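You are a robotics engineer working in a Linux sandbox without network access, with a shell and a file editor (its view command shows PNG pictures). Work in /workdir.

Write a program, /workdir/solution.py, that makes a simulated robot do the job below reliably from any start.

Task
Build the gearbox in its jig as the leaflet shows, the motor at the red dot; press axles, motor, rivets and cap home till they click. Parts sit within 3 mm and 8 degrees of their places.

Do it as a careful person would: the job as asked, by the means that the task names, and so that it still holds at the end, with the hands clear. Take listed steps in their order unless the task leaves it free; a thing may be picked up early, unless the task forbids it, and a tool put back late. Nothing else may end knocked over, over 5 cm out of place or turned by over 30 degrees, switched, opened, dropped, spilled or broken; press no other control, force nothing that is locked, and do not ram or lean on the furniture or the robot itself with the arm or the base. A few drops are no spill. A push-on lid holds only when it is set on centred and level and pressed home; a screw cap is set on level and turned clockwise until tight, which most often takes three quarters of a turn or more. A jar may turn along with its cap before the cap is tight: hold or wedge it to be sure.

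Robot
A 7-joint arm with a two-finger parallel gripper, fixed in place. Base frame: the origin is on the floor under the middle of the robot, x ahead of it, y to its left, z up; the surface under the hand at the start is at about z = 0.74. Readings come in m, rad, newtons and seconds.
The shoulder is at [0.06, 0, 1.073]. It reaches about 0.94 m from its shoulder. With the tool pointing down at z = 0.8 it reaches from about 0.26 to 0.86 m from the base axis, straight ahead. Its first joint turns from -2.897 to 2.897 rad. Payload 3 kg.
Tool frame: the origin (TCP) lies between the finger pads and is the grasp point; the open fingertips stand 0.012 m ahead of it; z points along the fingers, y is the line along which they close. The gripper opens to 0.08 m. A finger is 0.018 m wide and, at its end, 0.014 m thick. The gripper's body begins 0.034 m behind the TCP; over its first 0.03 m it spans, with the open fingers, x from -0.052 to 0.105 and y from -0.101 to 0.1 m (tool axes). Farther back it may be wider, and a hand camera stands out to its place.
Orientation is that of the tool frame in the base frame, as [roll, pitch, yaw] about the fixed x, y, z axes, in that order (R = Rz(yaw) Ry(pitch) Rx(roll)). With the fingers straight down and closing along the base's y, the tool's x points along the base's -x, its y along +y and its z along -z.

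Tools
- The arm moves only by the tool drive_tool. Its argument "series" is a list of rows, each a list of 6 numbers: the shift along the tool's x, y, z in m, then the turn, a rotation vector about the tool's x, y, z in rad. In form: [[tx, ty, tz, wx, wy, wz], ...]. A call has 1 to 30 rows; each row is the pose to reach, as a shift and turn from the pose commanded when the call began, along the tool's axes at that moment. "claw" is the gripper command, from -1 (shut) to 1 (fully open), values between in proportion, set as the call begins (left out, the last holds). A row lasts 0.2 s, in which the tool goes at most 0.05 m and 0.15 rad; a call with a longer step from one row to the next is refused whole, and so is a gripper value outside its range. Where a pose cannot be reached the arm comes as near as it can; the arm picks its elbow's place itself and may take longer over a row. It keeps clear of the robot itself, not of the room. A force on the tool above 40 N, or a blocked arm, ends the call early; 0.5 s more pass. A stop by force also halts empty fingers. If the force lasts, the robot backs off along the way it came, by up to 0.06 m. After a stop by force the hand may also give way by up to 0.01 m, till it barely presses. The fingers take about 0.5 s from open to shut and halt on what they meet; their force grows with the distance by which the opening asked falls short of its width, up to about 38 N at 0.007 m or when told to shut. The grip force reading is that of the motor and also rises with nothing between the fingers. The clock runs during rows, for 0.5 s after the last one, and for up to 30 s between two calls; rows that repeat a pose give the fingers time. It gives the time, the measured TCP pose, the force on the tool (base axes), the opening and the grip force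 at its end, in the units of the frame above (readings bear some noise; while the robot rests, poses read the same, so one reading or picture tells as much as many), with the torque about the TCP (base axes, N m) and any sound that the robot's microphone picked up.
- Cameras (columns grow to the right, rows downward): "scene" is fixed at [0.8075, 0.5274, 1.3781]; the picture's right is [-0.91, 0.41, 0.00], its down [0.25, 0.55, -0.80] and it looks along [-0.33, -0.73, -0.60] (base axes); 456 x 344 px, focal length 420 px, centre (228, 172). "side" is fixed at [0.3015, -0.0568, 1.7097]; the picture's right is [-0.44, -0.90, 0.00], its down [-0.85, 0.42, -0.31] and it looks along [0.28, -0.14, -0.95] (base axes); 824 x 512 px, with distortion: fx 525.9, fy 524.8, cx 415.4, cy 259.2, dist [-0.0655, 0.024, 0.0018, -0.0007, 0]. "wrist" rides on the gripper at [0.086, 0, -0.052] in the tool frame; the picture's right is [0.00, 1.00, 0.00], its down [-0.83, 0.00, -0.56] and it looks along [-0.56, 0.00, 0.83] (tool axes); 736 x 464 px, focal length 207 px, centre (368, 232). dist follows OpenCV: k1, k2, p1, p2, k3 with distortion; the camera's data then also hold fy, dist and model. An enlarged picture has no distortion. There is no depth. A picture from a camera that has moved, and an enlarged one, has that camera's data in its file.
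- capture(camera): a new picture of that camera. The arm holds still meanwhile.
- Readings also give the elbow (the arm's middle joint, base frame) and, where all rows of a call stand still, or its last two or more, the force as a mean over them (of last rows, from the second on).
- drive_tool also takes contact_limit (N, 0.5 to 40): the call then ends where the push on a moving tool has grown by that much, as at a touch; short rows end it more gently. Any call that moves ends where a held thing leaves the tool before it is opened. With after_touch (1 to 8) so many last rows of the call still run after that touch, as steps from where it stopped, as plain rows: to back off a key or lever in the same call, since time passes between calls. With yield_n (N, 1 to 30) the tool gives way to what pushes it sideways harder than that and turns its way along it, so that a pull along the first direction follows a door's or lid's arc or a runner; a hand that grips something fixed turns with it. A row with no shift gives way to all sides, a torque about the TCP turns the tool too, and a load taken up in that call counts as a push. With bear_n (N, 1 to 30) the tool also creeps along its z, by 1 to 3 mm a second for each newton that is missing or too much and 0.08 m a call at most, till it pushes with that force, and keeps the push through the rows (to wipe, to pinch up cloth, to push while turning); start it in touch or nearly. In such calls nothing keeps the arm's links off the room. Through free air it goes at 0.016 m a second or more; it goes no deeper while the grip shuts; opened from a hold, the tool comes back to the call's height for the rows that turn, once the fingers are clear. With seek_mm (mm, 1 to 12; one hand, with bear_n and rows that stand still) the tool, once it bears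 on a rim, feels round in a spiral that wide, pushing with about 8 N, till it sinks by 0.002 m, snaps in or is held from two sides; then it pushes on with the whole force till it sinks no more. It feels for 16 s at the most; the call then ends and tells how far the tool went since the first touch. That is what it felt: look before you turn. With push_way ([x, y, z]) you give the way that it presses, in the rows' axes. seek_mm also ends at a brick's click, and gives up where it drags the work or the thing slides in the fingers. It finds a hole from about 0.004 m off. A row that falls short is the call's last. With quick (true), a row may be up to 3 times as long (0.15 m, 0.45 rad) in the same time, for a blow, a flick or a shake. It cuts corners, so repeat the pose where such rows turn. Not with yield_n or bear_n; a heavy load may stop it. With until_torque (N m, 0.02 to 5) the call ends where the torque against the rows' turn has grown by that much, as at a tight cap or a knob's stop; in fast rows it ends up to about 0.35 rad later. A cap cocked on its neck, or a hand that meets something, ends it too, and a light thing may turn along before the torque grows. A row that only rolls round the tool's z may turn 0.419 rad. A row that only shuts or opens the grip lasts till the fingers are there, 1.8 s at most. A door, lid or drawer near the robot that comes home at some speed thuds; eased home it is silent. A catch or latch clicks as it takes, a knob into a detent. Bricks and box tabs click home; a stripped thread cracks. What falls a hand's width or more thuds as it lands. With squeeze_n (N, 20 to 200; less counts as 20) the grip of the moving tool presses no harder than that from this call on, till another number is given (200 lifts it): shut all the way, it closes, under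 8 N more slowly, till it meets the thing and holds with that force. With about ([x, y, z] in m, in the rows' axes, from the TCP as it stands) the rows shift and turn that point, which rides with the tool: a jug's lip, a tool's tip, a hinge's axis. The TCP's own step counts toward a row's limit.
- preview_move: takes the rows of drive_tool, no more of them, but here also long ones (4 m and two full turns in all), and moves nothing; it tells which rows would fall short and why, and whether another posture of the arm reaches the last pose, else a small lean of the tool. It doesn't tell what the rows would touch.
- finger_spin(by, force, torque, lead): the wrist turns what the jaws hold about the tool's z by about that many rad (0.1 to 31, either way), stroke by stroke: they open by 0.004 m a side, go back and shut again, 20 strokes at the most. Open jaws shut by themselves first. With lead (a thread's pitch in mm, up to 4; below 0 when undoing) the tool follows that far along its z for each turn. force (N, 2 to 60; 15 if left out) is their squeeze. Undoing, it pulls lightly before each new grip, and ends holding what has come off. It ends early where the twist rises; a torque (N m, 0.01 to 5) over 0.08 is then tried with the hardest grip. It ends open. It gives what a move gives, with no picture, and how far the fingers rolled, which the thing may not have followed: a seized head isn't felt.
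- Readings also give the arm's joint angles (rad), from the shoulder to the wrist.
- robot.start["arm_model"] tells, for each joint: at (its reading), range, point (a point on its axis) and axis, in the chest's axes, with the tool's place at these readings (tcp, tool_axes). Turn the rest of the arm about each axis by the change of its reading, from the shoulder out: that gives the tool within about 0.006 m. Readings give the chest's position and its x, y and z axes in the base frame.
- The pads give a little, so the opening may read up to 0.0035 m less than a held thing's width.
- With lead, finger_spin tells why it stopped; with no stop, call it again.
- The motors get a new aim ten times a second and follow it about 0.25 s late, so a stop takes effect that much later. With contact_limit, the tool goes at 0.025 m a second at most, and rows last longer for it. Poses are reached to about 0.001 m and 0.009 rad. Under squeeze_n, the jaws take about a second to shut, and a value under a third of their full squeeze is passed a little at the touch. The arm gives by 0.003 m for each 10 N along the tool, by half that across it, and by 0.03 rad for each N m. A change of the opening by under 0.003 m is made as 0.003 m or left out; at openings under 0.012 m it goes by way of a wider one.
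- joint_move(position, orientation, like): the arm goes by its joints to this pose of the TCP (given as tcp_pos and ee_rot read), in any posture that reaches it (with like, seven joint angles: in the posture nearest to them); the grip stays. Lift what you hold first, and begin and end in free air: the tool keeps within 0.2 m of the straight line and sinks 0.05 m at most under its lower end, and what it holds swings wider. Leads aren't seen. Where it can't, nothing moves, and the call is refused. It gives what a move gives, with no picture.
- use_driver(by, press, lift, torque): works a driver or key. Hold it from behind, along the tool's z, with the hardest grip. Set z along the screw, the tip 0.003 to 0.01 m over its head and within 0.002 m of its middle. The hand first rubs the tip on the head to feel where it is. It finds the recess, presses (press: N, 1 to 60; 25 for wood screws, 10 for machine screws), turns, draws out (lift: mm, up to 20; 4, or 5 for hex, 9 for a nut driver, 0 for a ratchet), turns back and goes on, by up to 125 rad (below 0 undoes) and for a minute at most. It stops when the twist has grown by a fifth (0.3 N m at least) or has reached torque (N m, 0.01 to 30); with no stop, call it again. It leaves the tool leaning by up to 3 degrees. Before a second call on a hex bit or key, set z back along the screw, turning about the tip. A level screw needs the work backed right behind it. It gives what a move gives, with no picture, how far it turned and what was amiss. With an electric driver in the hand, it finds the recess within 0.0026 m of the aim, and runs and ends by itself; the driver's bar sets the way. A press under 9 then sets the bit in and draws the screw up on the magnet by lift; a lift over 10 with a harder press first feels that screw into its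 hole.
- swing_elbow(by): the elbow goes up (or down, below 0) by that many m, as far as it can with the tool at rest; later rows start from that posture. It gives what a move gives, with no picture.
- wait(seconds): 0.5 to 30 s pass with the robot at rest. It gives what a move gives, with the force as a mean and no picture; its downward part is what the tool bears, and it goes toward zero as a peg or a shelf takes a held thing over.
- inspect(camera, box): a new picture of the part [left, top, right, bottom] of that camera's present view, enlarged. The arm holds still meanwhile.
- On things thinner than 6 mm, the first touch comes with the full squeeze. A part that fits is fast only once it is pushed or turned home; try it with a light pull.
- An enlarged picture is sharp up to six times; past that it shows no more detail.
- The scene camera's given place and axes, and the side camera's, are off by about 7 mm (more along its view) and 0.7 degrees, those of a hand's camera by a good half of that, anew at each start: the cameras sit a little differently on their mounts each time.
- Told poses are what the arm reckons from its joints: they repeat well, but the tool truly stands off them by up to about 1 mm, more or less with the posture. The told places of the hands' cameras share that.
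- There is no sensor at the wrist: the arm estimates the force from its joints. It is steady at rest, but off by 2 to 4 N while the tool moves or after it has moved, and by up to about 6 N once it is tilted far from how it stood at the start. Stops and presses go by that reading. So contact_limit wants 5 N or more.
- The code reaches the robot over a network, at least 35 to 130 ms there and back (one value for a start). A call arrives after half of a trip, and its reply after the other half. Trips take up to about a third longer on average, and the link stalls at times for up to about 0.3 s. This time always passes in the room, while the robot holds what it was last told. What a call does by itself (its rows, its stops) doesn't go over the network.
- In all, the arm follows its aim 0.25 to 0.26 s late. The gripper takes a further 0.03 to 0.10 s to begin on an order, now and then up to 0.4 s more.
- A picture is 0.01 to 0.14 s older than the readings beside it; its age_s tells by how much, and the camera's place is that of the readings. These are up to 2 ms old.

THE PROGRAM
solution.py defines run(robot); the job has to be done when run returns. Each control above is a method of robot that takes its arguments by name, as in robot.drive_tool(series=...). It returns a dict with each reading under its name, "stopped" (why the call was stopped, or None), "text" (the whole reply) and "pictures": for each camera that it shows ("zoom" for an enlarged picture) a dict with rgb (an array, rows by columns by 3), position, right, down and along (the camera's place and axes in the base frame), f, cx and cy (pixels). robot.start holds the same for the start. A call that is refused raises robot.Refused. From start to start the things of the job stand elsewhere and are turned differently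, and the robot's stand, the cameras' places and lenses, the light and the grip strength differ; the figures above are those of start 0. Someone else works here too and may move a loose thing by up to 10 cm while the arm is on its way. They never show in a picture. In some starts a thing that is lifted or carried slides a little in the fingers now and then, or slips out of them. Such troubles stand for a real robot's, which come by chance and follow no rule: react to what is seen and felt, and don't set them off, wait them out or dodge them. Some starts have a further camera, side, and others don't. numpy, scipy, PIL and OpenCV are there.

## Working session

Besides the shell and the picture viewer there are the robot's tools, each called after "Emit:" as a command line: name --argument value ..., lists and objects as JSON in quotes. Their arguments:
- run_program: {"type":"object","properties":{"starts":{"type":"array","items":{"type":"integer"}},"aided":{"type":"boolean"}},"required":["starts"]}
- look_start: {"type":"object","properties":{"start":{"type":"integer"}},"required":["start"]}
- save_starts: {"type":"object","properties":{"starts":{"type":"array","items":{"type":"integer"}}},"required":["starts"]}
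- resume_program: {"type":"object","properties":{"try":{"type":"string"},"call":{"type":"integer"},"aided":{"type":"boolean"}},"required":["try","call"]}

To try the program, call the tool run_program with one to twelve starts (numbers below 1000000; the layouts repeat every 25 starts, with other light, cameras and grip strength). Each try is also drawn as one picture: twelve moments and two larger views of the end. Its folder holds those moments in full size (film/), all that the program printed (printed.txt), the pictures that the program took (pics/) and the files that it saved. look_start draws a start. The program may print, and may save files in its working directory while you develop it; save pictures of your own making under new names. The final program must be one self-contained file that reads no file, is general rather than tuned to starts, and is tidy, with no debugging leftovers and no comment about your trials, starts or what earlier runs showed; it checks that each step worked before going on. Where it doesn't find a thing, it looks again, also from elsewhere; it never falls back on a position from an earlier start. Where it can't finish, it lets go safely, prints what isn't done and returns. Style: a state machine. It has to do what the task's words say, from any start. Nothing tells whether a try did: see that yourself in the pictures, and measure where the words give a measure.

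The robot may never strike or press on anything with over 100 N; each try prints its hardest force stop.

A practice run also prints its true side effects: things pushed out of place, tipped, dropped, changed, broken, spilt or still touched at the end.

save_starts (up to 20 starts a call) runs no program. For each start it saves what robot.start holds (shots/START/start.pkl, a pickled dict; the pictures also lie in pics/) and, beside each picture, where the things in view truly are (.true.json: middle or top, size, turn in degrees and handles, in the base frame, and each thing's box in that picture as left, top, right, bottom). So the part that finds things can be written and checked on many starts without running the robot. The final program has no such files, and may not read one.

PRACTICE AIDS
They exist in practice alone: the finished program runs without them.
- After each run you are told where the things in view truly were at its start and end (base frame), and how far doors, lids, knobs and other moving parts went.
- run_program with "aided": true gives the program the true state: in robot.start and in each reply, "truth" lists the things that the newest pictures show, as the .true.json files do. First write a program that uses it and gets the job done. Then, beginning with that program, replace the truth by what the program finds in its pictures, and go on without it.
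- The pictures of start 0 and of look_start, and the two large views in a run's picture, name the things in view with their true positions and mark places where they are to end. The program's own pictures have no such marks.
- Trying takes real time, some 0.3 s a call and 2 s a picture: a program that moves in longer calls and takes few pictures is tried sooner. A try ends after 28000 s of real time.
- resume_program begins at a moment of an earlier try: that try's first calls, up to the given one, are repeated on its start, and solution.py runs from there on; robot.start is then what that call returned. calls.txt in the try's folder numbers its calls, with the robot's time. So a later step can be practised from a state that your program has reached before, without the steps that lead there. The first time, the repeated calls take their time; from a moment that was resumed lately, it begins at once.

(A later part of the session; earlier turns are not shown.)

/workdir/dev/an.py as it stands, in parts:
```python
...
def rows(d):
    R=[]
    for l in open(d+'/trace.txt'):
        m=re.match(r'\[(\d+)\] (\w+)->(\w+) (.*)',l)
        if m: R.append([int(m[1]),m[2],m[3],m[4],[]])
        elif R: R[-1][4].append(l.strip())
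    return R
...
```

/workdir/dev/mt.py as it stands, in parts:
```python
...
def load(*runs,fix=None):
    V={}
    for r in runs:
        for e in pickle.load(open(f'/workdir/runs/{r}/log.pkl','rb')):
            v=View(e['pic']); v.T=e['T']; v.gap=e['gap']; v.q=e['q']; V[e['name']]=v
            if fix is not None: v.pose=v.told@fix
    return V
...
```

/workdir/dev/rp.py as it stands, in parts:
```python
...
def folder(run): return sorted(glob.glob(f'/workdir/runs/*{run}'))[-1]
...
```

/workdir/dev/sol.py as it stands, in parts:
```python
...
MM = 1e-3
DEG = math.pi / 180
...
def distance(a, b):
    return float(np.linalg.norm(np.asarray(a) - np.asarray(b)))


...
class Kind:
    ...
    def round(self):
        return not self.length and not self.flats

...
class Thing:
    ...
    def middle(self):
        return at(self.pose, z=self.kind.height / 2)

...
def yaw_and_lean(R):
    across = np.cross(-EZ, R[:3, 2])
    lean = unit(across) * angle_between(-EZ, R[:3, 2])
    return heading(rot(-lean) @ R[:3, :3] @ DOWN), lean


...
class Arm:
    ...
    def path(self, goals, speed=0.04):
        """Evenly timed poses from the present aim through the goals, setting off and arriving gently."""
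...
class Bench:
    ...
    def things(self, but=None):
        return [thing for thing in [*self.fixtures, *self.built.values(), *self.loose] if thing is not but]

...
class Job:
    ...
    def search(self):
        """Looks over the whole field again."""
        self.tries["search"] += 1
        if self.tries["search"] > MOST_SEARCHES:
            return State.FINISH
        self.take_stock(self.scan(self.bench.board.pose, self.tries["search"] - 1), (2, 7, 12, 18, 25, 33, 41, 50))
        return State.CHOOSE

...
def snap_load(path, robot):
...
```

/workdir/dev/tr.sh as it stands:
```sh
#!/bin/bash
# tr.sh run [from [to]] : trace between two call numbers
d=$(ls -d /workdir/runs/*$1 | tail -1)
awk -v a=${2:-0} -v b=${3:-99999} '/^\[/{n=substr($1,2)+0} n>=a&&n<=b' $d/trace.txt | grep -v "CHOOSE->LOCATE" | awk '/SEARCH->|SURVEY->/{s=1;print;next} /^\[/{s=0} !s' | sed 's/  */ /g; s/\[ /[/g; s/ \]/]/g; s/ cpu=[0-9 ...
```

```bash
cd /workdir; cat src/h_find.py
```

```text
# ---------------------------------------------------------------- finding large things

TABLE = 0.74
FIELD = (-560, 360), (-520, 260)        # the part of the bench that is searched, in mm from the board


def grid(T, xs, ys, cell, z=0.0):
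    """Points over a rectangle that is given in mm in the frame T."""
    x, y = np.meshgrid(np.arange(*xs, cell), np.arange(*ys, cell))
    return apply(T, np.dstack([x, y, 0 * x + z]) * MM)


def shares(views, masks, points):
    """In what share of the views that show them the points lie in the masks."""
    total, count = 0.0, 0.01
    for view, mask in zip(views, masks):
        pixels = view.project(points)
        shown = view.holds(pixels)
        total, count = total + shown * sample(mask.astype(np.float32), pixels), count + shown
    return (total / count).astype(np.float32)


def best_rectangle(inside, around, halves, cell, step):
    """Where a rectangle best fills one map and is framed by another: score, row and column, angle."""
    reach = int((math.hypot(*halves) + 30) / cell)
    x, y = np.meshgrid(*[np.arange(-reach, reach + 1) * cell] * 2)
    best = (-np.inf,)
    for angle in np.arange(0, 180, step) * DEG:
        outside = np.maximum(np.abs(x * math.cos(angle) + y * math.sin(angle)) - halves[0],
                             np.abs(y * math.cos(angle) - x * math.sin(angle)) - halves[1])
        score = sum(cv2.filter2D(values, -1, (kernel / kernel.sum()).astype(np.float32), borderType=cv2.BORDER_CONSTANT)
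                    for values, kernel in ((inside, outside < 0), (around, (outside > 0) & (outside < 20))))
        best = max(best, (float(score.max()), np.unravel_index(score.argmax(), score.shape), angle))
    return best


def spot_board(views, frame, xs, ys, cell, step):
    """The beige board on its green mat, with its y pointing away from the robot: a score up to 2 and a pose."""
    points = grid(frame, xs, ys, cell, 4)
    colours = [chroma(view.rgb) for view in views]
    beige = shares(views, [(r > -0.03) & (r < 0.3) & (b > -0.5) & (b < -0.12) & (v > 60) for r, b, v in colours], points)
    mat = shares(views, [(r < -0.45) & (b > -0.35) & (b < 0.15) for r, b, _ in colours], points)
    score, index, angle = best_rectangle(1.2 * beige, 0.8 * (mat - beige), (155, 85), cell, step)
    x, y, _ = points[index]
    angle += heading(frame)
    return score, flat_pose(x, y, TABLE, angle + math.pi * (np.cross(direction(angle), (x, y, 0))[2] < 0))


def spot_slab(kind, views, board, others):
    """The jig, the case or the plate: the share of its edges that were met, and its pose."""
    level, rise = {JIG: (8, 0), CASE: (8, 0), PLATE: (12, 9)}[kind]
    points = grid(board, *FIELD, 3, level)
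    inside = shares(views, [evidence(view, kind.shape.colours[0], others).clip(0) for view in views], points)
    _, index, angle = best_rectangle(inside, -inside, kind.shape.corners.max(0)[:2] / MM, 3, 4)
    fits = []
    for turn in (0, math.pi):
        T = flat_pose(*points[index][:2], board[2, 3] + rise * MM, heading(board) + angle + turn)
        T, _ = fit_pose(views, kind, T, (6, 6, 6, 0.01, 0.01, 5), (4, 2.5, 1.5))
        lean = 0.01 if kind is JIG else 3
        T, met = fit_pose(views, kind, T, (2, 2, 2, lean, lean, 2), (1.5, 1, 0.6, 0.4))
        dot = shares(views, [view.mask("red") for view in views], at(T, *RED_DOT)[None, None]).item() if kind is JIG else 0
        fits.append((met + dot, met, T))
    return max(fits, key=first)[1:]


class Clutter:
    """How high everything stands that is not of the kit: the wall, the leaflet, jars and other jigs."""
    CELL = 4

    def __init__(self, views, board, things, least):
        """What is narrower than least (mm) and not known is left out: it may be a part."""
        self.board = board
        points = grid(board, *FIELD, self.CELL)
        y = apply(inv(board), points)[..., 1] / MM
        blocks = [block for thing in things for block in thing.blocks]
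        mats = [cv2.medianBlur(view.mask("mat"), 3) for view in views]
        ground = [mat + view.covered(blocks, 4) > 0 for mat, view in zip(mats, views)]
        blocked = cv2.morphologyEx(np.uint8(shares(views, ground, points) < 0.15), cv2.MORPH_OPEN, disc(2))
        blocked *= cv2.dilate(cv2.morphologyEx(blocked, cv2.MORPH_OPEN, disc(least / self.CELL / 2)), disc(6))
        heights = blocked * 120.0
        for z in range(114, 0, -6):
            heights[(blocked > 0) & (shares(views, ground, points + EZ * z * MM) > 0.15)] = z
        broad = cv2.dilate(cv2.morphologyEx(blocked, cv2.MORPH_OPEN, disc(11)), disc(6)) * blocked
        leaning = np.cumsum(broad * (y > -100), axis=0) * self.CELL / math.tan(LEAFLET_LEAN)
        heights = np.where(broad, np.where(y > 85, np.minimum(leaning + 4, 400), 20), heights)
        outline = np.zeros_like(blocked)
        fill_hull(outline, np.argwhere(cv2.erode(np.uint8(shares(views, mats, points) > 0.6), disc(2)))[:, ::-1])
        nearest = ndimage.distance_transform_edt(1 - outline, return_distances=False, return_indices=True)
        rows, columns = np.indices(outline.shape) - nearest
        heights[(blocked > 0) & (columns > np.maximum(0.5 * np.abs(rows), 1)) & (broad > 0)] = 400
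        self.heights = (heights * MM).astype(np.float32)

    def cells(self, points):
        return (apply(inv(self.board), points)[..., :2] / MM - (FIELD[0][0], FIELD[1][0])) / self.CELL

    def at(self, points):
        cells = self.cells(points).astype(np.float32)
        return cv2.remap(self.heights, cells[..., 0], cells[..., 1], cv2.INTER_NEAREST, borderMode=cv2.BORDER_REPLICATE)

    def mark(self, view):
        """Tells a view which of its pixels show clutter, where a part is unlikely."""
        pixels = np.dstack(np.meshgrid(*[np.arange(1.5, size, 4) for size in view.size]))
        hit = sum(self.at(view.on_level(pixels, self.board[2, 3] + z)) > z for z in np.arange(0, 50, 8) * MM)
        view.weight = 1 - 0.65 * np.float32(cv2.resize(cv2.dilate(np.uint8(hit), disc(2)), view.size) > 0)
        return view


# ---------------------------------------------------------------- finding small parts

PATCH = 96


def evidence(view, colours, others, centre=None):
    """1 where a view shows the colours and -1 where not; 0 where other things explain either."""
    alike, before = [], []
    for thing in others:
        for block, shown in zip(thing.blocks, thing.kind.shape.colours):
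            if set(shown) & set(colours):
                alike.append(block)
            if centre is not None and block[:, 2].max() > centre[2] - 3 * MM and \
                    np.linalg.norm((block - view.eye)[:, :2], axis=1).min() < distance(centre[:2], view.eye[:2]):
                before.append(block)
    hand = [apply(T, block) for shape, T in view.hand if shape is FINGER for block in shape.blocks]
    mask = view.mask(*colours)
    return mask * view.weight * ~view.covered(alike + hand, 2) - (1 - mask) * ~view.covered(before + hand)


class Patch:
    """A small square of a view round a place, in which poses of a part are scored by its colours and edges."""

    def __init__(self, view, kind, centre, reach, others):
        self.view, self.kind, self.centre = view, kind, centre
        self.cell = (2 * (kind.radius + reach) + 6 * MM) / PATCH
        self.scale = (centre - view.eye) @ view.pose[:3, 2] / (view.f * self.cell)
        self.origin = view.project(centre) - PATCH / 2 / self.scale
        self.paints = sorted(set(kind.shape.colours) - {MIRROR}) + [MIRROR]
        layers = []
        for colours in self.paints[:-1]:
            shown = self.cut(evidence(view, colours, others, centre))
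            layers += [shown, np.maximum(shown, 0)]
        level = np.log(self.cut(view.light, cv2.BORDER_REPLICATE) + 0.004)
        dx, dy = (cv2.Sobel(level, -1, *order) / 8 for order in ((1, 0), (0, 1)))
        power = (dx ** 2 + dy ** 2).sum(2)
        weight = 1 / (power + 0.002 + 4 * np.percentile(power, 30))
        layers += [cv2.GaussianBlur(part.sum(2) * weight, (0, 0), 0.8) for part in (dx ** 2 - dy ** 2, 2 * dx * dy)]
        self.layers = np.array(layers, np.float32)
        self.spectra = fft.rfft2(self.layers)

    def cut(self, image, border=cv2.BORDER_CONSTANT):
        if self.scale < 0.7:
            image = cv2.blur(image, (2 * int(0.5 / self.scale) + 1,) * 2)
        warp = np.column_stack([np.eye(2), -self.origin]) * self.scale
        return cv2.warpAffine(image, warp, (PATCH, PATCH), borderMode=border)

    def pixels(self, points):
        return (self.view.project(points) - self.origin) * self.scale

    def kernels(self, T):
        shape = self.kind.shape
        drawn = np.zeros((PATCH, PATCH), np.uint8)
        blocks = [(apply(T, block), colours) for block, colours in zip(shape.blocks, shape.colours)]
        for block, colours in sorted(blocks, key=lambda b: -distance(b[0].mean(0), self.view.eye)):
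            fill_hull(drawn, self.pixels(block), 1 + self.paints.index(colours))
        if self.kind.glint and abs(T[2, 2]) < 0.75:
            x, half, *ends = self.kind.glint
            streak = [at(pose(T[:3, 3], frame_along(T[:3, 2], EZ)), x, side * half, z) for side in SIDES for z in ends]
            fill_hull(drawn, self.pixels(streak), 1 + self.paints.index(("pale",)))
        weights = np.array([(drawn == i).sum() for i in range(1, len(self.paints))]) ** 0.5
        kernels = []
        for i, weight in enumerate(weights):
            inside = (drawn == i + 1).astype(np.uint8)
            rim = (cv2.dilate(inside, disc(3 * MM / self.cell)) - inside) * (drawn != len(self.paints))
            share = weight / max(weights.sum(), 1)
            kernels += [inside * share / max(inside.sum(), 1), rim * -0.8 * share / max(rim.sum(), 1)]
        _, pixels, normals = seen_edges(self.view, shape, T, hand=False)
        cells = np.round((pixels - self.origin) * self.scale).astype(int).clip(0, PATCH - 1) @ (1, PATCH)
        for part in (normals[:, 0] ** 2 - normals[:, 1] ** 2, 2 * normals[:, 0] * normals[:, 1]):
            kernels.append(np.bincount(cells, part, PATCH ** 2).reshape(PATCH, PATCH) / (len(cells) + 1))
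        return np.array(kernels, np.float32)

    def colour_score(self, T):
        return float((self.kernels(T) * self.layers)[:-2].sum())

    def shifts(self, points):
        """For places of the part's middle, the indices into what scores() gives."""
        return np.round(self.pixels(points) - PATCH / 2).astype(int) % PATCH @ (1, PATCH)

    def scores(self, T):
        return fft.irfft2((self.spectra * fft.rfft2(self.kernels(T)).conj()).sum(0), (PATCH, PATCH)).ravel()


def attitudes(kind, leaning):
    """Turns in which a part may rest, each with a penalty for being unusual."""
    for tilt in np.arange(0, 91 if kind.flips or kind.shelf and not leaning else 181, 22.5 if leaning else 90):
        count = max(round((16 if tilt != 90 else 48 if kind is AXLE else 24) * math.sin(tilt * DEG)), 1 if kind.round else 12)
        rolls = (0, 30, 90, 150) if leaning and not kind.round and 0 < tilt < 180 else (0,)
        for turn, roll in itertools.product(np.arange(count) * 2 * math.pi / count, rolls):
            if turn < math.pi or not (kind.flips and tilt == 90):
                yield rot(EZ * turn) @ rot(EY * tilt * DEG) @ rot(EZ * roll * DEG), 0.04 * ((tilt % 90 != 0) + (roll != 0) + (tilt > 100))


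def about_middle(kind, middle, R):
    return pose(middle - R[:, 2] * kind.height / 2 * MM, R)


def neighbours(kind, T):
    """Poses near to one, which a fit may have taken for it."""
    middle, axes = at(T, z=kind.height / 2), frame_along(T[:3, 2], -EZ)
    for side, axis in itertools.product(SIDES, axes.T):
        yield moved(T, side * axis * 2.5 * MM)
    turns = [axes[:, 0] * 15, axes[:, 1] * 20] + [axes[:, 2] * roll for roll in (18, 40, 80) if not kind.round]
    for side, turn in itertools.product(SIDES, turns):
        yield about_middle(kind, middle, rot(side * turn * DEG) @ T[:3, :3])


def identify(kind, centre, views, others, floor, expected=None, close=True):
    """How a small part rests near a place: a score up to 1, and its pose."""
    reach = 12 * MM + 0.4 * kind.radius if close else 6 * MM + 0.7 * kind.radius
    others = [thing for thing in others if thing.kind.length or thing.kind is BOARD or thing.kind is JIG
              or distance(thing.middle, centre) < 0.1]
    patches = [Patch(view, kind, centre, reach, others) for view in views]
    steps = np.arange(-reach, reach, patches[0].cell * 1.5)
    places = centre + np.stack(np.meshgrid(steps, steps, steps), -1).reshape(-1, 3)
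    places = places[np.linalg.norm(places - centre, axis=1) < reach]
    shifts = [patch.shifts(places) for patch in patches]
    guesses = []
    for R, penalty in attitudes(kind, close):
        T = about_middle(kind, centre, R)
        score = sum(patch.scores(T)[index] for patch, index in zip(patches, shifts)) / len(patches) - penalty
        score -= places[:, 2] < centre[2] + floor - apply(T, kind.shape.corners)[:, 2].min() - 3 * MM
        guesses.append((score.max(), about_middle(kind, places[score.argmax()], R)))
    guesses.sort(key=lambda guess: -guess[0])
    if not close:
        return guesses[0][0] / 1.6, guesses[0][1]
    starts = [] if expected is None else [expected]
    for _, T in guesses:
        if all(angle_between(T[:3, 2], other[:3, 2]) > 20 * DEG or other is expected for other in starts):
            starts.append(T)
    solids = [thing.solid for thing in others]

    def fitted(T, lean=12.0, bonus=0.0):
        T, met = fit_pose(views, kind, T, (2, 2, 2, lean, lean, 12), (1.2, 0.8, 0.5, 0.35, 0.25), solids)
        return 0.6 * met + 0.4 * np.mean([patch.colour_score(T) for patch in patches]) + bonus, T

    best, before = max(map(fitted, starts[:4]), key=first), 0.0
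    if best[0] < 0.75:
        best = max(best, *map(fitted, starts[4:10]), key=first)
    while max(before + 0.015, 0.3) < best[0] < 0.75:
        before, best = best[0], max(best, *map(fitted, neighbours(kind, best[1])), key=first)
    plumb = settled(kind, best[1], 15)
    return max(best, fitted(plumb, 0.01, 0.02), key=first) if abs(plumb[2, 2]) > 0.9999 else best


def likely_places(kind, views, board, others, levels, count):
    """The places where the views agree best on a part's colours."""
    colours = kind.shape.colours[0]
    masks = [evidence(view, colours, others).clip(0) for view in views]
    pinions = [evidence(view, kind.shape.colours[-1], others).clip(0) for view in views if kind is MOTOR]
    size = {AXLE: 1.5, GEAR: 12, OUTPUT: 12}.get(kind, 0.3 * min(kind.width, kind.height))
    maps = []
    for z in levels:
        share = shares(views, masks, grid(board, *FIELD, 1.5, z))
        score = cv2.GaussianBlur(share ** 2, (0, 0), size / 1.5) - 0.8 * cv2.GaussianBlur(share, (0, 0), kind.radius / MM)
        if pinions:
            brass = shares(views, pinions, grid(board, *FIELD, 1.5, z))
            score = np.maximum(score, cv2.GaussianBlur(brass ** 2, (0, 0), 1.5) - cv2.GaussianBlur(brass, (0, 0), 8))
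        maps.append(score)
    best, level = np.max(maps, 0), np.argmax(maps, 0)
    for _ in range(count):
        row, column = np.unravel_index(best.argmax(), best.shape)
        if best[row, column] < 0.05:
            return
        yield at(board, FIELD[0][0] + 1.5 * column, FIELD[1][0] + 1.5 * row, levels[level[row, column]])
        cv2.circle(best, (int(column), int(row)), round(kind.radius / MM / 1.5) + 1, 0, -1)


def nearest_views(views, point, count):
    shown = [view for view in views if view.holds(view.project(point), 15)]
    return sorted(shown, key=lambda view: distance(view.eye, point))[:count]


def find_parts(kind, count, views, board, others, levels, doubted):
    """The likeliest parts of a small kind in views of the whole field, best first; doubted places count for less."""
    found = []
    for place in likely_places(kind, views, board, others, levels, 2 * count + 8):
        near = nearest_views(views, place, 3)
        if near:
            score, T = identify(kind, place, near, others, board[2, 3], close=False)
            middle = at(T, z=kind.height / 2)
            doubts = (len(near) < 2) + sum(distance(middle, other) < kind.radius + 4 * MM for other in doubted)
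            covered = any(other.kind.width and other.hides(middle[None], middle + EZ)[0] for other in others)
            axis = apply(T, np.outer(np.linspace(0, kind.height * MM, 7), EZ))[None]
            weight = np.mean([sample(view.weight, view.project(axis)) for view in near])
            if score > 0.15 and not covered:
                found.append(Thing(kind, T, min(score, 0.99) * weight * 0.55 ** doubts))
    chosen = []
    for part in sorted(found, key=lambda part: -part.score):
        if all(distance(part.middle, other.middle) > 1.1 * kind.radius for other in chosen):
            chosen.append(part)
    return chosen
```

```bash
cd /workdir; for s in 1 3 4 6 7 8 9 10; do echo "== $s"; grep -A3 "PICK->LOCATE" runs/021_start$s/trace.txt | grep -E "PICK->LOC|fit |#" | sed 's/  */ /g' | awk '/PICK->LOC/{printf "\n%s %s %s %s", $1,$3,$4,$(NF-3); c=0; next} c<1{printf " | %s", $0; c++}' | cut -c1-130 | awk 'NR%2==0' | head -14; done
```

```text
== 1
[249] motor b=[-196.43 gap=26.9 |  fit motor met=0.82 d=[-3.79 1.87 0.8 ] r=[ 0.2 0.29 -0.45]
[261] motor b=[-196.53 gap=26.9 |  fit motor met=0.78 d=[-3.05 0.89 0.38] r=[ 0.3 0.31 -0.08]
[326] red sleeve gap=15.2 |  fit red sleeve met=0.97 d=[3.81 2.62 0.51] r=[-0.04 0.06 0. ]
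[338] red sleeve gap=15.2 |  fit red sleeve met=0.97 d=[3.49 2.3 0.46] r=[-0.02 0.06 -0. ]
[371] red sleeve gap=15.2 |  fit red sleeve met=0.97 d=[2.75 1.93 0.36] r=[ 0. 0.05 -0. ]
[383] red sleeve gap=15.2 |  fit red sleeve met=0.97 d=[3.91 2.24 0.52] r=[-0.03 0.08 -0. ]
[416] red sleeve gap=15.2 |  fit red sleeve met=0.96 d=[3.32 2.18 0.43] r=[-0.04 0.05 0. ]
[428] red sleeve gap=15.2 |  fit red sleeve met=0.97 d=[2.52 1.96 0.33] r=[-0.01 0.07 -0. ]
[440] red sleeve gap=15.2 |  fit red sleeve met=0.96 d=[2.97 1.63 0.34] r=[ 0.01 0.07 -0. ]
[452] red sleeve gap=15.2 |  fit red sleeve met=0.97 d=[4.13 2.59 0.55] r=[-0.03 0.08 -0. ]
[464] red sleeve gap=15.2 |  fit red sleeve met=0.97 d=[3.96 2.64 0.54] r=[-0.02 0.08 -0. ]
[476] red sleeve gap=15.2 |  fit red sleeve met=0.96 d=[3.19 2.07 0.42] r=[-0.04 0.06 -0. ]
== 3
[77] motor b=[-214.33 gap=26.6 |  fit motor met=0.72 d=[1.11 3.58 0.18] r=[ 0.84 -0.42 -0.56]
[360] axle b=[-423.34 gap=9.6 |  fit axle met=0.47 d=[-0.78 -0.8 -0.01] r=[ 0.02 0.01 -0.61]
[375] axle b=[-423.89 gap=9.6 |  fit axle met=0.50 d=[-1.61 -1.75 -0.02] r=[0.05 0.05 0.31]
[414] axle b=[-406.99 gap=10.0 |  fit axle met=0.55 d=[ 1.69 -2.57 0. ] r=[ 0.01 -0.01 0.82]
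== 4
[424] axle b=[-423.67 gap=38.8 |  fit axle met=0.51 d=[-0.08 0.28 0.03] r=[0.01 0.01 0.16]
[444] axle b=[-428.99 gap=38.8 |  fit axle met=0.69 d=[ 1.67 1.87 -0.07] r=[-0.35 -0.32 -5.22]
[483] axle b=[-453.12 gap=39.1 |  fit axle met=0.38 d=[0.16 0.02 0.01] r=[ 0. 0.01 -0.37]
[500] axle b=[-428.71 gap=39.1 |  fit axle met=0.03 d=[ 0.09 0.05 -0. ] r=[-0.06 -0.06 -0.64]
== 6
[476] axle b=[-427.1 gap=39.1 |  fit axle met=0.45 d=[0.79 0.54 0.06] r=[ 0.04 -0. -0.29]
[494] axle b=[-423.65 gap=9.9 |  fit axle met=0.41 d=[-1.28 0.68 -0.08] r=[ 0.16 0.02 -0.27]
== 7
[323] motor b=[ gap=26.0 |  fit motor met=0.72 d=[-2.81 0.53 0.26] r=[-0.13 -0.28 0.51]
[448] red sleeve gap=16.5 |  fit red sleeve met=0.95 d=[-2.06 1.82 0.07] r=[ 0.03 -0.09 0. ]
== 8
[323] red sleeve gap=15.7 |  fit red sleeve met=0.05 d=[ 0.11 -0.39 0. ] r=[0.02 0.01 0. ]
[438] red sleeve gap=16.6 |  fit red sleeve met=0.87 d=[-1.86 1.77 0.1 ] r=[ 0.73 1.19 -0.01]
[450] red sleeve gap=16.6 |  fit red sleeve met=0.85 d=[-2.61 3.23 0.2 ] r=[ 0.29 1.07 -0.01]
[480] red sleeve gap=16.6 |  fit red sleeve met=0.86 d=[-2.68 2.97 0.19] r=[ 0.31 1.06 -0.01]
[492] red sleeve gap=16.6 |  fit red sleeve met=0.87 d=[-1.25 2.28 0.07] r=[ 0.83 1.18 -0.01]
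[522] red sleeve gap=16.6 |  fit red sleeve met=0.85 d=[-2.83 3.15 0.19] r=[ 0.26 1.02 -0.01]
[534] red sleeve gap=16.6 |  fit red sleeve met=0.87 d=[-1.44 1.82 0.04] r=[ 0.82 1.2 -0.01]
== 9
[98] case b=[-188.22 gap=60.1 |  fit case met=0.76 d=[ 0.02 0.26 -0. ] r=[-0.23 0.09 -0.05]
== 10
[30] case b=[210.16 gap=16.8 |  fit case met=0.76 d=[ 1.05 -3.09 0.09] r=[-0.15 0.03 -0.13]
[46] case b=[210.19 gap=16.8 |  fit case met=0.62 d=[ 1.82 -2.75 0.17] r=[0.42 0.12 0.38]
[83] case b=[210.24 gap=16.8 |  fit case met=0.62 d=[ 1.93 -2.86 0.18] r=[0.45 0.25 0.41]
[554] rivet b=[-164.98 gap=16.5 |  fit rivet met=0.83 d=[-2.26 -1.03 0. ] r=[-0.07 -0.07 0.87]
[566] rivet b=[-165.02 gap=16.5 |  fit rivet met=0.80 d=[-2.72 -0.85 -0. ] r=[0.1 0.1 0.81]
[621] rivet b=[-229.54 gap=21.7 |  fit rivet met=0.73 d=[-2.68 0.25 0.02] r=[-0.02 0.05 0.06]
[633] rivet b=[-229.56 gap=21.7 |  fit rivet met=0.68 d=[-2.68 0.27 0.03] r=[-0.06 0.12 -0.33]
[663] rivet b=[-229.61 gap=21.7 |  fit rivet met=0.73 d=[-2.66 0.4 0.02] r=[-0.02 0.03 -0.21]
[675] rivet b=[-229.56 gap=21.7 |  fit rivet met=0.73 d=[-2.69 0.3 0.02] r=[ 0. -0. -0.28]
[743] rivet b=[-281.87 gap=15.9 |  fit rivet met=0.45 d=[-0.03 0.17 -0. ] r=[ 0.03 -0.05 0.36]
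[758] rivet b=[-282.67 gap=15.9 |  fit rivet met=0.44 d=[-1.06 1.99 -0.08] r=[-0.07 -0.04 -0.1 ]
```

```bash
cd /workdir; cat > dev/t40.py <<'E'
"LOCATE and pre-pick poses against the truth"
from rp import *
import re
for run in sys.argv[1:]:
    d=folder(run); s=int(d.split('start')[-1]); th=truth.things(s); print('==',run)
    log=pickle.load(open(d+'/log.pkl','rb')); tr=open(d+'/trace.txt').read()
    seen=set()
    for f in sorted(glob.glob(d+'/snaps/*_PICK.pkl')):
        n=int(os.path.basename(f)[:4])
        if n>480: break
        job=snap_load(f,None); p=job.part; m=job.move
        near=min(th,key=lambda t:distance(t['centre'][:2],p.middle[:2])); e=(p.middle-near['centre'])/MM
        if np.linalg.norm(e[:2])>8: continue
        fit=re.search(r'\[%d\] PICK->.*\n(?:    #.*\n)*    fit .* met=(\S+) d=\[(.*?)\]'%n,tr)
        if not fit: continue
        dd=np.array(fit[2].split(),float)
        last=log[max(k for k in log if k<n and log[k][0]=='drive_tool')][2]; yl=last['ee_rot'][2]
        print(n,p.kind.name.ljust(13),'r%.2f'%np.hypot(*p.middle[:2]),'locate',np.round(e,1),'yaw %4.0f'%(yaw_and_lean(job.arm.aim)[0]/DEG),'lean %2.0f'%(np.linalg.norm(yaw_and_lean(job.arm.aim)[1])/DEG),'| pick',np.round(e+dd,1),'yaw %4.0f'%(yaw_and_lean(m.tool)[0]/DEG),'lean %2.0f'%(np.linalg.norm(yaw_and_lean(m.tool)[1])/DEG),fit[1])
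E
cd dev; python t40.py 021_start1 021_start7 021_start10 021_start9
```

```text
== 021_start1
34 case          r0.53 locate [ 0.3  0.4 -0.6] yaw   32 lean  0 | pick [ 0.3  0.5 -0.6] yaw   43 lean  0 0.78
156 white gear    r0.83 locate [-0.6  0.9 -0.4] yaw   41 lean  0 | pick [-1.1  0.7 -0.4] yaw   75 lean  0 0.92
175 white gear    r0.84 locate [-0.6  1.1 -0.1] yaw   37 lean 15 | pick [-1.1  0.8 -0.1] yaw   60 lean  0 0.94
194 white gear    r0.85 locate [-1.1  1.6 -0. ] yaw   33 lean 15 | pick [-2.1  1.6 -0.1] yaw   60 lean  4 0.90
216 output gear   r0.86 locate [-0.9  1.4  0.1] yaw   30 lean 15 | pick [-1.1  1.6  0.1] yaw   30 lean  8 0.86
235 motor         r0.81 locate [-1.2  1.4 -0.5] yaw   77 lean 15 | pick [-0.5  0.1 -0.5] yaw  -15 lean  4 0.78
326 red sleeve    r0.91 locate [-2.7  1.  -1.1] yaw  175 lean 15 | pick [ 1.1  3.6 -0.6] yaw   30 lean 25 0.97
332 red sleeve    r0.91 locate [-2.5  1.1 -1.2] yaw  175 lean 15 | pick [ 1.3  2.5 -0.7] yaw   15 lean 25 0.96
338 red sleeve    r0.91 locate [-2.6  1.1 -1.1] yaw  175 lean 15 | pick [ 0.9  3.4 -0.7] yaw   30 lean 25 0.97
344 red sleeve    r0.91 locate [-2.6  1.1 -0.7] yaw  175 lean 15 | pick [ 0.5  2.2 -0.3] yaw   15 lean 25 0.96
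371 red sleeve    r0.91 locate [-2.5  1.  -0.7] yaw  175 lean 15 | pick [ 0.2  3.  -0.4] yaw   30 lean 25 0.97
377 red sleeve    r0.91 locate [-2.6  1.1 -0.7] yaw  175 lean 15 | pick [ 0.   2.6 -0.4] yaw   30 lean 25 0.97
383 red sleeve    r0.91 locate [-2.6  1.2 -1.3] yaw  175 lean 15 | pick [ 1.3  3.5 -0.7] yaw   30 lean 25 0.97
389 red sleeve    r0.91 locate [-2.6  1.1 -1. ] yaw  175 lean 15 | pick [ 0.6  3.4 -0.5] yaw   30 lean 25 0.97
416 red sleeve    r0.91 locate [-2.5  1.2 -1. ] yaw  175 lean 15 | pick [ 0.8  3.4 -0.6] yaw   30 lean 25 0.96
422 red sleeve    r0.91 locate [-2.8  1.2 -0.9] yaw  175 lean 15 | pick [ 0.5  3.1 -0.5] yaw   30 lean 25 0.97
428 red sleeve    r0.91 locate [-2.6  1.2 -0.8] yaw  175 lean 15 | pick [-0.1  3.1 -0.5] yaw   30 lean 25 0.97
434 red sleeve    r0.91 locate [-2.7  1.2 -1.2] yaw  175 lean 15 | pick [ 1.2  3.8 -0.6] yaw   30 lean 25 0.97
440 red sleeve    r0.91 locate [-2.8  1.2 -0.8] yaw  175 lean 15 | pick [ 0.2  2.8 -0.4] yaw   30 lean 25 0.96
446 red sleeve    r0.91 locate [-2.8  1.1 -0.8] yaw  175 lean 15 | pick [ 0.2  3.2 -0.4] yaw   30 lean 25 0.97
452 red sleeve    r0.91 locate [-2.8  1.4 -1.4] yaw  175 lean 15 | pick [ 1.4  4.  -0.8] yaw   30 lean 25 0.97
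458 red sleeve    r0.91 locate [-2.8  1.3 -0.8] yaw  175 lean 15 | pick [ 0.3  3.4 -0.4] yaw   30 lean 25 0.97
464 red sleeve    r0.91 locate [-2.6  1.3 -1.3] yaw  175 lean 15 | pick [ 1.3  4.  -0.8] yaw   30 lean 25 0.97
470 red sleeve    r0.91 locate [-2.6  1.4 -0.8] yaw  175 lean 15 | pick [ 0.4  3.5 -0.4] yaw   30 lean 25 0.97
476 red sleeve    r0.91 locate [-2.7  1.4 -0.9] yaw  175 lean 15 | pick [ 0.5  3.5 -0.5] yaw   30 lean 25 0.96
== 021_start7
30 case          r0.48 locate [ 0.3 -0.2 -0.3] yaw  -13 lean  0 | pick [-0.6  1.1 -0.3] yaw   69 lean  0 0.77
137 white gear    r0.78 locate [ 0.3 -0.3 -0.9] yaw   -8 lean  0 | pick [ 0.2 -0.6 -0.9] yaw  -15 lean  0 0.95
156 white gear    r0.79 locate [ 0.3 -0.5 -1.3] yaw  -12 lean  0 | pick [ 0.6 -0.6 -1.3] yaw  -15 lean  0 0.94
175 white gear    r0.80 locate [ 0.1 -0.6 -0.4] yaw  -16 lean  0 | pick [-0.  -0.3 -0.4] yaw  -15 lean  0 0.95
194 output gear   r0.85 locate [ 0.4 -0.3  0.3] yaw  -21 lean 15 | pick [-0.1 -0.2  0.2] yaw  -15 lean  4 0.89
223 output gear   r0.85 locate [ 2.   0.1 -0.1] yaw  -21 lean 15 | pick [ 1.6  0.4 -0.2] yaw  -15 lean  4 0.89
242 motor         r0.75 locate [-0.   0.7 -0.7] yaw   29 lean  0 | pick [ 0.1 -0.8 -0.7] yaw  -43 lean  0 0.86
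364 red sleeve    r0.89 locate [ 0.4  1.1 -1. ] yaw   64 lean 30 | pick [ 1.7 -0.6 -0.8] yaw  -15 lean 20 0.94
480 yellow sleeve r0.82 locate [-0.2 -1.1 -0.7] yaw  -94 lean 15 | pick [-0.  -1.1 -0.7] yaw  -90 lean 12 0.93
== 021_start10
30 case          r0.94 locate [-1.1  2.7 -0.2] yaw  138 lean 30 | pick [-0.  -0.4 -0.1] yaw  -30 lean 16 0.76
38 case          r0.94 locate [-1.1  2.7 -0.3] yaw  138 lean 30 | pick [ 0.3 -0.  -0.1] yaw  -30 lean 16 0.61
46 case          r0.94 locate [-1.1  2.7 -0.2] yaw  138 lean 30 | pick [ 0.7 -0.1  0. ] yaw  -30 lean 16 0.62
54 case          r0.94 locate [-1.   2.5 -0.4] yaw  139 lean 30 | pick [ 1.  -0.3 -0.2] yaw  -30 lean 16 0.61
83 case          r0.94 locate [-1.   2.7 -0.3] yaw  138 lean 30 | pick [ 0.9 -0.2 -0.1] yaw  -30 lean 16 0.62
91 case          r0.94 locate [-1.1  2.6 -0.1] yaw  139 lean 30 | pick [ 0.6 -0.1  0. ] yaw  -30 lean 16 0.62
99 case          r0.94 locate [-1.   2.9 -0.4] yaw  139 lean 30 | pick [ 0.1  1.3 -0.2] yaw  -30 lean 16 0.49
276 white gear    r0.83 locate [ 0.7  1.2 -0.1] yaw   41 lean 15 | pick [ 0.2  0.3 -0.2] yaw   30 lean  0 0.97
322 white gear    r0.84 locate [1.2 0.7 0. ] yaw   37 lean 15 | pick [ 0.5  0.3 -0. ] yaw   30 lean  0 0.96
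341 white gear    r0.85 locate [-0.4  1.1  0.1] yaw   33 lean 15 | pick [-0.9  1.   0.1] yaw   45 lean  4 0.94
363 output gear   r0.83 locate [0.1 0.8 0.6] yaw   27 lean  0 | pick [-0.2  0.8  0.6] yaw   30 lean  0 0.88
382 motor         r0.74 locate [ 0.   0.8 -0.8] yaw   46 lean  0 | pick [ 0.3  0.5 -0.8] yaw   44 lean  0 0.86
449 red sleeve    r0.78 locate [0.5 1.4 0.1] yaw   77 lean  0 | pick [0.7 0.9 0.1] yaw   60 lean  0 0.98
468 yellow sleeve r0.53 locate [ 0.8  0.8 -0.4] yaw   25 lean  0 | pick [ 0.8  1.  -0.4] yaw   30 lean  0 0.96
== 021_start9
30 case          r0.46 locate [ 1.   0.1 -1. ] yaw    0 lean  0 | pick [ 1.1  0.4 -0.9] yaw   43 lean  4 0.79
229 white gear    r0.78 locate [ 0.6  0.7 -0.2] yaw   -0 lean  0 | pick [ 0.5  0.6 -0.2] yaw    0 lean  0 0.95
248 white gear    r0.78 locate [0.3 0.7 0. ] yaw   -4 lean  0 | pick [0.1 0.8 0. ] yaw    0 lean  0 0.93
267 white gear    r0.78 locate [0.3 0.8 0.3] yaw   -8 lean  0 | pick [-0.1  1.3  0.2] yaw  -15 lean  0 0.94
286 output gear   r0.78 locate [0.5 0.8 0.3] yaw  -15 lean  0 | pick [0.4 0.9 0.3] yaw  -15 lean  0 0.88
305 motor         r0.73 locate [-0.2  1.  -0.4] yaw    3 lean  0 | pick [-0.   1.4 -0.4] yaw  -75 lean  8 0.80
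371 red sleeve    r0.85 locate [ 0.5  0.3 -0.1] yaw  -18 lean 15 | pick [ 0.5  0.4 -0.1] yaw  -15 lean  0 0.77
394 yellow sleeve r0.72 locate [ 0.1  0.  -0.1] yaw  -90 lean  0 | pick [ 0.3 -0.2 -0.1] yaw  105 lean 52 0.92
432 blue sleeve   r0.54 locate [ 0.3 -0.1 -0.2] yaw   13 lean  0 | pick [ 0.3 -0.1 -0.2] yaw   15 lean  0 0.95
451 plate         r0.49 locate [ 0.4 -0.   0.6] yaw  -56 lean  0 | pick [ 0.5 -0.1  0.6] yaw   82 lean  0 0.95
470 rivet         r0.79 locate [ 0.6 -0.1 -0.5] yaw  -21 lean  0 | pick [ 0.6 -0.2 -0.5] yaw  -60 lean  4 0.83
```

```bash
cd /workdir; dev/tr.sh 021_start6 316 338; echo; dev/tr.sh 021_start4 312 334; echo; dev/tr.sh 021_start7 475 495; echo; dev/tr.sh 021_start10 272 300;  echo; dev/tr.sh 021_start3 200 226
```

```text
[316] LOCATE->PLAN red sleeve b=[-121.16 18.36 13.76] t0 t=565
 identify red sleeve score=0.90 d=[-0.05 0.74 -0.81] tilt=0
[320] PLAN->PICK red sleeve b=[-121.16 18.36 13.76] t0 goal=seat cost=0.9 w=9.6 rough=False tilt 0->0 lift=4.0 mid=[1.5 -0. 9.5] t=565
[320] PICK->CARRY red sleeve b=[-121.16 18.36 13.76] t0 gap=9.1 t=576
 fit red sleeve met=0.95 d=[-0.11 0.01 -0.01] r=[0.04 -0.04 -0.]
[326] CARRY->ALIGN red sleeve b=[-121.16 18.36 13.76] t0 t=580
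[327] ALIGN->INSERT red sleeve b=[-305.02 -100.59 62.39] t0 seat[0.45 29.06 0.15] t=582
 register met=0.74 d=[0.49 -1.2 0.34] r=0.04
 hand 0.89 0.92 0.56 0.56 0.53 0.39 0.44 0.90 d=[-0.97 -0.03 -0.55] r=[-0.94 -0.05 0.]
[330] INSERT->RELEASE red sleeve b=[-305.02 -100.59 62.39] t0 seat[0.45 29.06 0.15] t=589
 #331 ['contact_limit=7'] row 8: the force on the tool p=[621.1 128.1 799.8] F=[0. 0. 2.] 
 #332 [] pop p=[620. 128.3 796.5] F=[0. 0. 2.] 
[334] RELEASE->CHECK red sleeve b=[-304.37 -100.93 36.78] t0 seat[0.93 3.44 0.28] t=592
[336] CHECK->CHOOSE red sleeve b=[-304.88 -100.16 33.33] t0 seat[0. 0. 0.] t=592
 register met=0.75 d=[0.8 -1.2 0.56] r=-0.02
 fit red sleeve met=0.95 d=[-0. 0.04 -0.44] r=[-0.32 -0.08 0.]
 fit red sleeve met=0.95 d=[-0.01 0.08 -2.86] r=[-0.39 -0.1 -0.]
[338] LOCATE->PLAN red sleeve b=[-305.52 -100.35 33.54] t0 t=598
 register met=0.79 d=[0.37 -0.84 0.44] r=-0.04
 identify red sleeve score=0.85 d=[-0.2 0.64 0.21] tilt=0

[313] LOCATE->PLAN red sleeve b=[-240.13 -0.55 7.91] t0 t=561
 identify red sleeve score=0.92 d=[-0.39 0.21 -0.92] tilt=0
[317] PLAN->PICK red sleeve b=[-240.13 -0.55 7.91] t0 goal=seat cost=0.9 w=9.6 rough=False tilt 0->0 lift=4.0 mid=[0. 0. 9.5] t=561
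[317] PICK->CARRY red sleeve b=[-240.13 -0.55 7.91] t0 gap=8.8 t=572
 fit red sleeve met=0.97 d=[0.01 -0.09 0.01] r=[0. 0.05 -0.]
[323] CARRY->ALIGN red sleeve b=[-240.13 -0.55 7.91] t0 t=576
[324] ALIGN->INSERT red sleeve b=[-305.24 -100.32 62.6] t0 seat[0.23 29.04 0.17] t=578
 register met=0.77 d=[-0.16 1.01 -0.35] r=0.02
 hand 0.94 0.96 0.52 0.50 0.48 0.41 0.43 0.95 d=[-1.48 -0.06 -0.67] r=[-0.79 -0.93 -0.]
[327] INSERT->RELEASE red sleeve b=[-305.24 -100.32 62.6] t0 seat[0.23 29.04 0.17] t=586
 #328 ['contact_limit=7'] row 9: the force on the tool p=[419.2 527.1 800.3] F=[0. 1. -0.] 
 #330 [] pop p=[418.3 525.8 796.] F=[0. -1. -1.] 
[332] RELEASE->CHECK red sleeve b=[-305.64 -100.76 39.6] t0 seat[0.83 6.04 0.07] t=589
[334] CHECK->CHOOSE red sleeve b=[-305.05 -100.18 33.56] t0 seat[0. 0. 0.] t=589
 register met=0.78 d=[-0.06 0.99 -0.28] r=0.00
 fit red sleeve met=0.95 d=[-0.1 -0.1 -0.73] r=[0.02 0.18 -0.]
 fit red sleeve met=0.95 d=[-0.08 -0.13 -3.17] r=[0.03 0.17 -0.]
 fit red sleeve met=0.44 d=[0.12 -0.01 0.25] r=[-0.85 2.05 -0.01]
 fit red sleeve met=0.45 d=[0.19 -0.02 -1.72] r=[-1.88 2.18 0.01]

[475] LOCATE->PLAN yellow sleeve b=[203.55 -27.01 6.12] t0 t=926
 identify yellow sleeve score=0.88 d=[-0.72 -1.49 -0.43] tilt=0
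[480] PLAN->PICK yellow sleeve b=[203.55 -27.01 6.12] t0 goal=seat cost=1.2 w=9.6 rough=False tilt 12->12 lift=4.0 mid=[-1.94 0. 9.01] t=926
[480] PICK->CARRY yellow sleeve b=[203.55 -27.01 6.12] t0 gap=8.5 t=936
 fit yellow sleeve met=0.93 d=[0.18 0. 0.01] r=[0.02 0.03 0.]
[486] CARRY->ALIGN yellow sleeve b=[203.55 -27.01 6.12] t0 t=942
[487] ALIGN->INSERT yellow sleeve b=[-281.34 -100.41 61.25] t0 seat[0.3 25.77 0.13] t=944
 register met=0.69 d=[1.08 -1.26 -0.7] r=0.03
 hand 0.96 0.94 0.46 0.51 0.49 0.39 0.35 0.96 d=[-1.12 -0. -0.62] r=[-0.01 0.06 0.]
[490] INSERT->RELEASE yellow sleeve b=[-281.34 -100.41 61.25] t0 seat[0.3 25.77 0.13] t=948
 #491 ['contact_limit=7'] pop p=[616.8 52. 787.3] F=[1. -1. 0.] 
[491] RELEASE->CHECK yellow sleeve b=[-281.36 -99.75 39.49] t0 seat[0.48 4.01 0.18] t=950
[493] CHECK->CHOOSE yellow sleeve b=[-281.15 -100.18 35.48] t0 seat[0. 0. 0.] t=950
 register met=0.72 d=[0.97 -1.09 -0.62] r=0.09
 fit yellow sleeve met=0.94 d=[-0.06 -0.01 -0.68] r=[-0.13 -0.2 0.]
 fit yellow sleeve met=0.54 d=[-0.09 0.03 -1.47] r=[-1.16 -0.2 -0.]
 fit yellow sleeve met=0.51 d=[-0.06 -0. -1.21] r=[-1.16 0.85 0.]
[495] LOCATE->SEARCH yellow sleeve b=[-281.15 -100.18 35.48] t0 t=955
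 register met=0.80 d=[0.91 -0.83 -0.25] r=0.12
 identify yellow sleeve score=0.46 d=[-0.71 -0.63 0.16] tilt=0

[272] LOCATE->PLAN white gear b=[-124.78 55.19 18.08] t0 t=566
 identify white gear score=0.76 d=[-1.69 -1.53 1.82] tilt=0
[276] PLAN->PICK white gear b=[-124.78 55.19 18.08] t0 goal=seat cost=2.5 w=10.5 rough=False tilt 0->0 lift=9.0 mid=[-0. 0. 12.05] t=566
[276] PICK->CARRY white gear b=[-124.78 55.19 18.08] t0 gap=9.9 t=590
 fit white gear met=0.97 d=[-0.45 -0.86 -0.02] r=[0.02 -0.1 -0.06]
[282] CARRY->ALIGN white gear b=[-124.78 55.19 18.08] t0 t=594
[283] ALIGN->INSERT white gear b=[-305.14 -100.15 58.19] t0 seat[0.16 36.27 0.2] t=597
 register met=0.83 d=[1.44 -1.68 0.07] r=0.07
 hand 0.89 0.59 0.61 0.58 0.54 0.44 0.57 0.56 d=[0.05 -0.13 -0.02] r=[0.03 0.07 -0.02]
[286] INSERT->ALIGN white gear b=[-305.14 -100.15 58.19] t0 seat[0.16 36.27 0.2] t=607
 #287 ['contact_limit=7'] row 8: the force on the tool p=[418.6 532.3 801.3] F=[-1. 1. 1.] 
 #289 [] p=[417.5 531.4 800.8] F=[-1. 0. 7.] 
 #290 [] p=[417.9 531.6 800.8] F=[-1. 0. 8.] 
 #291 [] p=[417.8 531.7 800.8] F=[-1. -0. 9.] 
[293] ALIGN->INSERT white gear b=[-307.32 -99.92 52.51] t0 seat[2.34 30.59 0.14] t=610
 register met=0.82 d=[1.46 -1.59 0.25] r=0.00
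 hand 0.89 0.59 0.58 0.54 0.51 0.44 0.55 0.51 d=[-0.02 0.07 -0.05] r=[0.04 3.94 -0.]
[296] INSERT->RELEASE white gear b=[-307.32 -99.92 52.51] t0 seat[2.34 30.59 0.14] t=614
 #297 ['contact_limit=7'] pop p=[417.9 530.2 783.2] F=[-0. 0. 0.] 
[297] RELEASE->CHECK white gear b=[-305.26 -100.61 31.15] t0 seat[0.6 9.23 0.22] t=617
[299] CHECK->CHOOSE white gear b=[-304.98 -100.08 21.92] t0 seat[0. 0. 0.] t=617
 register met=0.81 d=[1.56 -1.75 0.36] r=0.02
 fit white gear met=0.96 d=[0.06 -0. -0.08] r=[0.24 0.13 0.05]
 fit white gear met=0.74 d=[0.08 -0.04 -2.24] r=[1.63 1.58 0.05]
 fit white gear met=0.47 d=[0.05 -0.1 -0.83] r=[1.43 0.76 0.03]
 fit white gear met=0.45 d=[0.05 -0.06 0.05] r=[-1.84 0.05 0.02]
 fit white gear met=0.44 d=[0.08 0.05 0.59] r=[-1. 0.62 0.01]

[200] PRESS->RELEASE axle b=[-233.02 -99.67 56.73] t0 seat[0.29 28.43 0.23] t=390
 #201 [] p=[468.5 478.4 787.9] F=[3. -2. 11.] 
 #202 [] snap p=[468.8 478.5 786.8] F=[2. -2. 16.] 
[203] RELEASE->CHECK axle b=[-232.7 -99.43 28.53] t0 seat[0.58 0.23 0.35] t=393
[205] CHECK->CHOOSE axle b=[-232.94 -99.96 28.3] t0 seat[0. 0. 0.] t=393
 register met=0.76 d=[1.55 0.39 0.08] r=-0.03
 fit axle met=0.93 d=[0.03 0. 0.12] r=[0.07 0. -0.]
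[207] LOCATE->PLAN white gear b=[-125.07 55.12 17.85] t0 t=398
 identify white gear score=0.80 d=[0.05 0.64 -1.56] tilt=0
[211] PLAN->PICK white gear b=[-125.07 55.12 17.85] t0 goal=seat cost=2.5 w=10.5 rough=False tilt 0->0 lift=9.0 mid=[0. 0. 12.05] t=398
[211] PICK->CARRY white gear b=[-125.07 55.12 17.85] t0 gap=9.6 t=411
 fit white gear met=0.94 d=[-0.66 -0.1 0.] r=[0.06 -0.06 0.]
[217] CARRY->ALIGN white gear b=[-125.07 55.12 17.85] t0 t=414
[218] ALIGN->INSERT white gear b=[-305.01 -99.92 58.62] t0 seat[0.07 37.09 0.2] t=417
 register met=0.81 d=[1.85 1.18 0.05] r=-0.04
 hand 0.88 0.59 0.61 0.59 0.55 0.47 0.44 0.52 d=[-0.44 -0.07 -0.2] r=[-0.73 -0.22 -0.03]
[221] INSERT->RELEASE white gear b=[-305.01 -99.92 58.62] t0 seat[0.07 37.09 0.2] t=421
 #222 ['contact_limit=7'] pop p=[416.6 526.8 783.1] F=[1. -0. 1.] 
[222] RELEASE->CHECK white gear b=[-304.93 -100.2 30.58] t0 seat[0.32 9.04 0.16] t=424
[224] CHECK->CHOOSE white gear b=[-304.94 -99.87 21.53] t0 seat[0. 0. 0.] t=424
 register met=0.79 d=[1.54 1.04 0.31] r=0.00
 fit white gear met=0.95 d=[0.58 0.28 0.29] r=[0.16 0.08 0.05]
 fit white gear met=0.95 d=[0.6 0.25 -2.16] r=[0.25 0.1 0.05]
 fit white gear met=0.47 d=[0.19 -0.03 -0.91] r=[-0.33 1.56 -0.01]
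 fit white gear met=0.44 d=[0.09 -0.04 0.3] r=[0.11 -0.16 -0.01]
 fit white gear met=0.44 d=[-0.08 0.02 0.53] r=[-1.39 -1.24 0.04]
[226] LOCATE->SEARCH axle b=[-304.94 -99.88 28.28] t0 seat[0. 0. 0.] t=432
 register met=0.77 d=[0.97 0.17 -0.06] r=-0.01
 identify axle score=0.37 d=[0.6 0.75 0.12] tilt=4
```

```bash
cd /workdir; cat > dev/t41.py <<'E'
"first ALIGN after each pick: shift in the hand"
import sys,re,glob; from an import rows
import numpy as np, collections
out=collections.defaultdict(list)
for d in sorted(glob.glob('/workdir/runs/02[0-9]_start*')):
    try: R=rows(d)
    except: continue
    for i,(n,a,b,s,sub) in enumerate(R):
        if a=='ALIGN' and R[i-2][1]=='PICK':
            pl=R[i-3][3]; t=' '.join(sub); m=re.search(r'hand (\S+) (.*?) d=\[(.*?)\] r=\[(.*?)\]',t)
            tilt=re.search(r'tilt (\S+)',pl)[1]; gap=re.search(r'gap=(\S+)',R[i-2][3])[1]; mid=re.search(r'mid=\[(.*?)\]',pl)[1].split()
            x=np.array(m[3].split(),float); r=np.array(m[4].split(),float); nxt=' '.join(R[i+1][4]); z=re.search(r'b=\[(.*?)\]',pl)[1].split()[2]
            out[s.split(' b=')[0].split()[-1]].append(f"{d[-11:].lstrip('/')}:{n} t{tilt} z{float(z):.1f} mid({float(mid[0]):.1f},{float(mid[2]):.1f}) gap{gap} d({x[0]:.2f},{x[1]:.2f},{x[2]:.2f}) ry{r[1]:.1f} {'TOUCH' if 'the force on' in nxt else ''} {'POP' if 'pop' in nxt else ''}")
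for k in sys.argv[1:]: print(k); print('\n'.join(out[k]))
E
cd dev; python t41.py sleeve
```

```text
sleeve
020_start0:295 t0->0 z8.3 mid(-1.5,9.5) gap8.8 d(-0.85,0.04,-0.48) ry-0.5  
020_start0:314 t0->0 z12.6 mid(-0.0,6.8) gap9.2 d(-0.45,0.03,-0.20) ry0.2  
020_start0:333 t0->0 z10.7 mid(0.0,8.8) gap8.8 d(-1.70,0.11,-0.61) ry6.9  
020_start2:296 t0->0 z8.1 mid(0.0,9.5) gap8.8 d(0.11,-0.08,-1.73) ry0.3  
020_start2:315 t20->20 z6.5 mid(4.0,8.3) gap8.6 d(-1.90,0.13,-0.43) ry10.4  
020_start2:340 t0->0 z10.2 mid(0.0,8.8) gap8.6 d(-1.54,-0.10,-0.62) ry-0.5  
020_start5:328 t0->0 z14.1 mid(0.0,9.5) gap9.1 d(-0.42,0.02,-0.30) ry-1.0 TOUCH 
020_start5:372 t0->0 z12.3 mid(1.5,6.8) gap9.1 d(-1.02,-0.07,-0.49) ry0.4 TOUCH 
020_start5:399 t0->0 z4.4 mid(1.5,8.8) gap9.1 d(-0.41,-0.28,0.00) ry1.8  
021_start10:456 t0->0 z8.3 mid(0.0,9.5) gap8.7 d(-0.48,-0.05,-0.29) ry0.3  
021_start10:475 t0->0 z5.8 mid(1.5,6.8) gap8.7 d(-0.32,0.06,-0.23) ry0.4  
021_start10:494 t0->0 z4.1 mid(1.5,8.8) gap9.0 d(-0.61,-0.06,-0.42) ry0.3  
021_start4:324 t0->0 z7.9 mid(0.0,9.5) gap8.8 d(-1.48,-0.06,-0.67) ry-0.9 TOUCH POP
021_start6:327 t0->0 z13.8 mid(1.5,9.5) gap9.1 d(-0.97,-0.03,-0.55) ry-0.1 TOUCH POP
021_start7:419 t48->41 z4.8 mid(-3.3,13.1) gap8.5 d(6.03,-0.43,5.73) ry-3.2 TOUCH 
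021_start7:467 t4->4 z33.1 mid(-1.1,11.6) gap8.5 d(0.42,-0.08,0.12) ry0.4  
021_start7:487 t12->12 z6.1 mid(-1.9,9.0) gap8.5 d(-1.12,-0.00,-0.62) ry0.1  POP
021_start7:558 t0->0 z7.0 mid(0.0,6.8) gap8.8 d(-1.13,-0.04,-0.49) ry0.5  
021_start8:389 t50->40 z5.0 mid(-3.5,13.2) gap8.6 d(0.78,-0.00,2.00) ry-9.1  
021_start9:378 t0->0 z8.3 mid(-4.5,9.5) gap8.5 d(-1.11,0.04,-0.53) ry-0.2  
021_start9:402 t52->52 z6.2 mid(-9.9,12.5) gap8.4 d(-0.14,0.06,-0.28) ry-1.6  
021_start9:439 t0->0 z4.1 mid(0.0,8.8) gap8.5 d(0.24,0.07,-1.95) ry-0.1  
```

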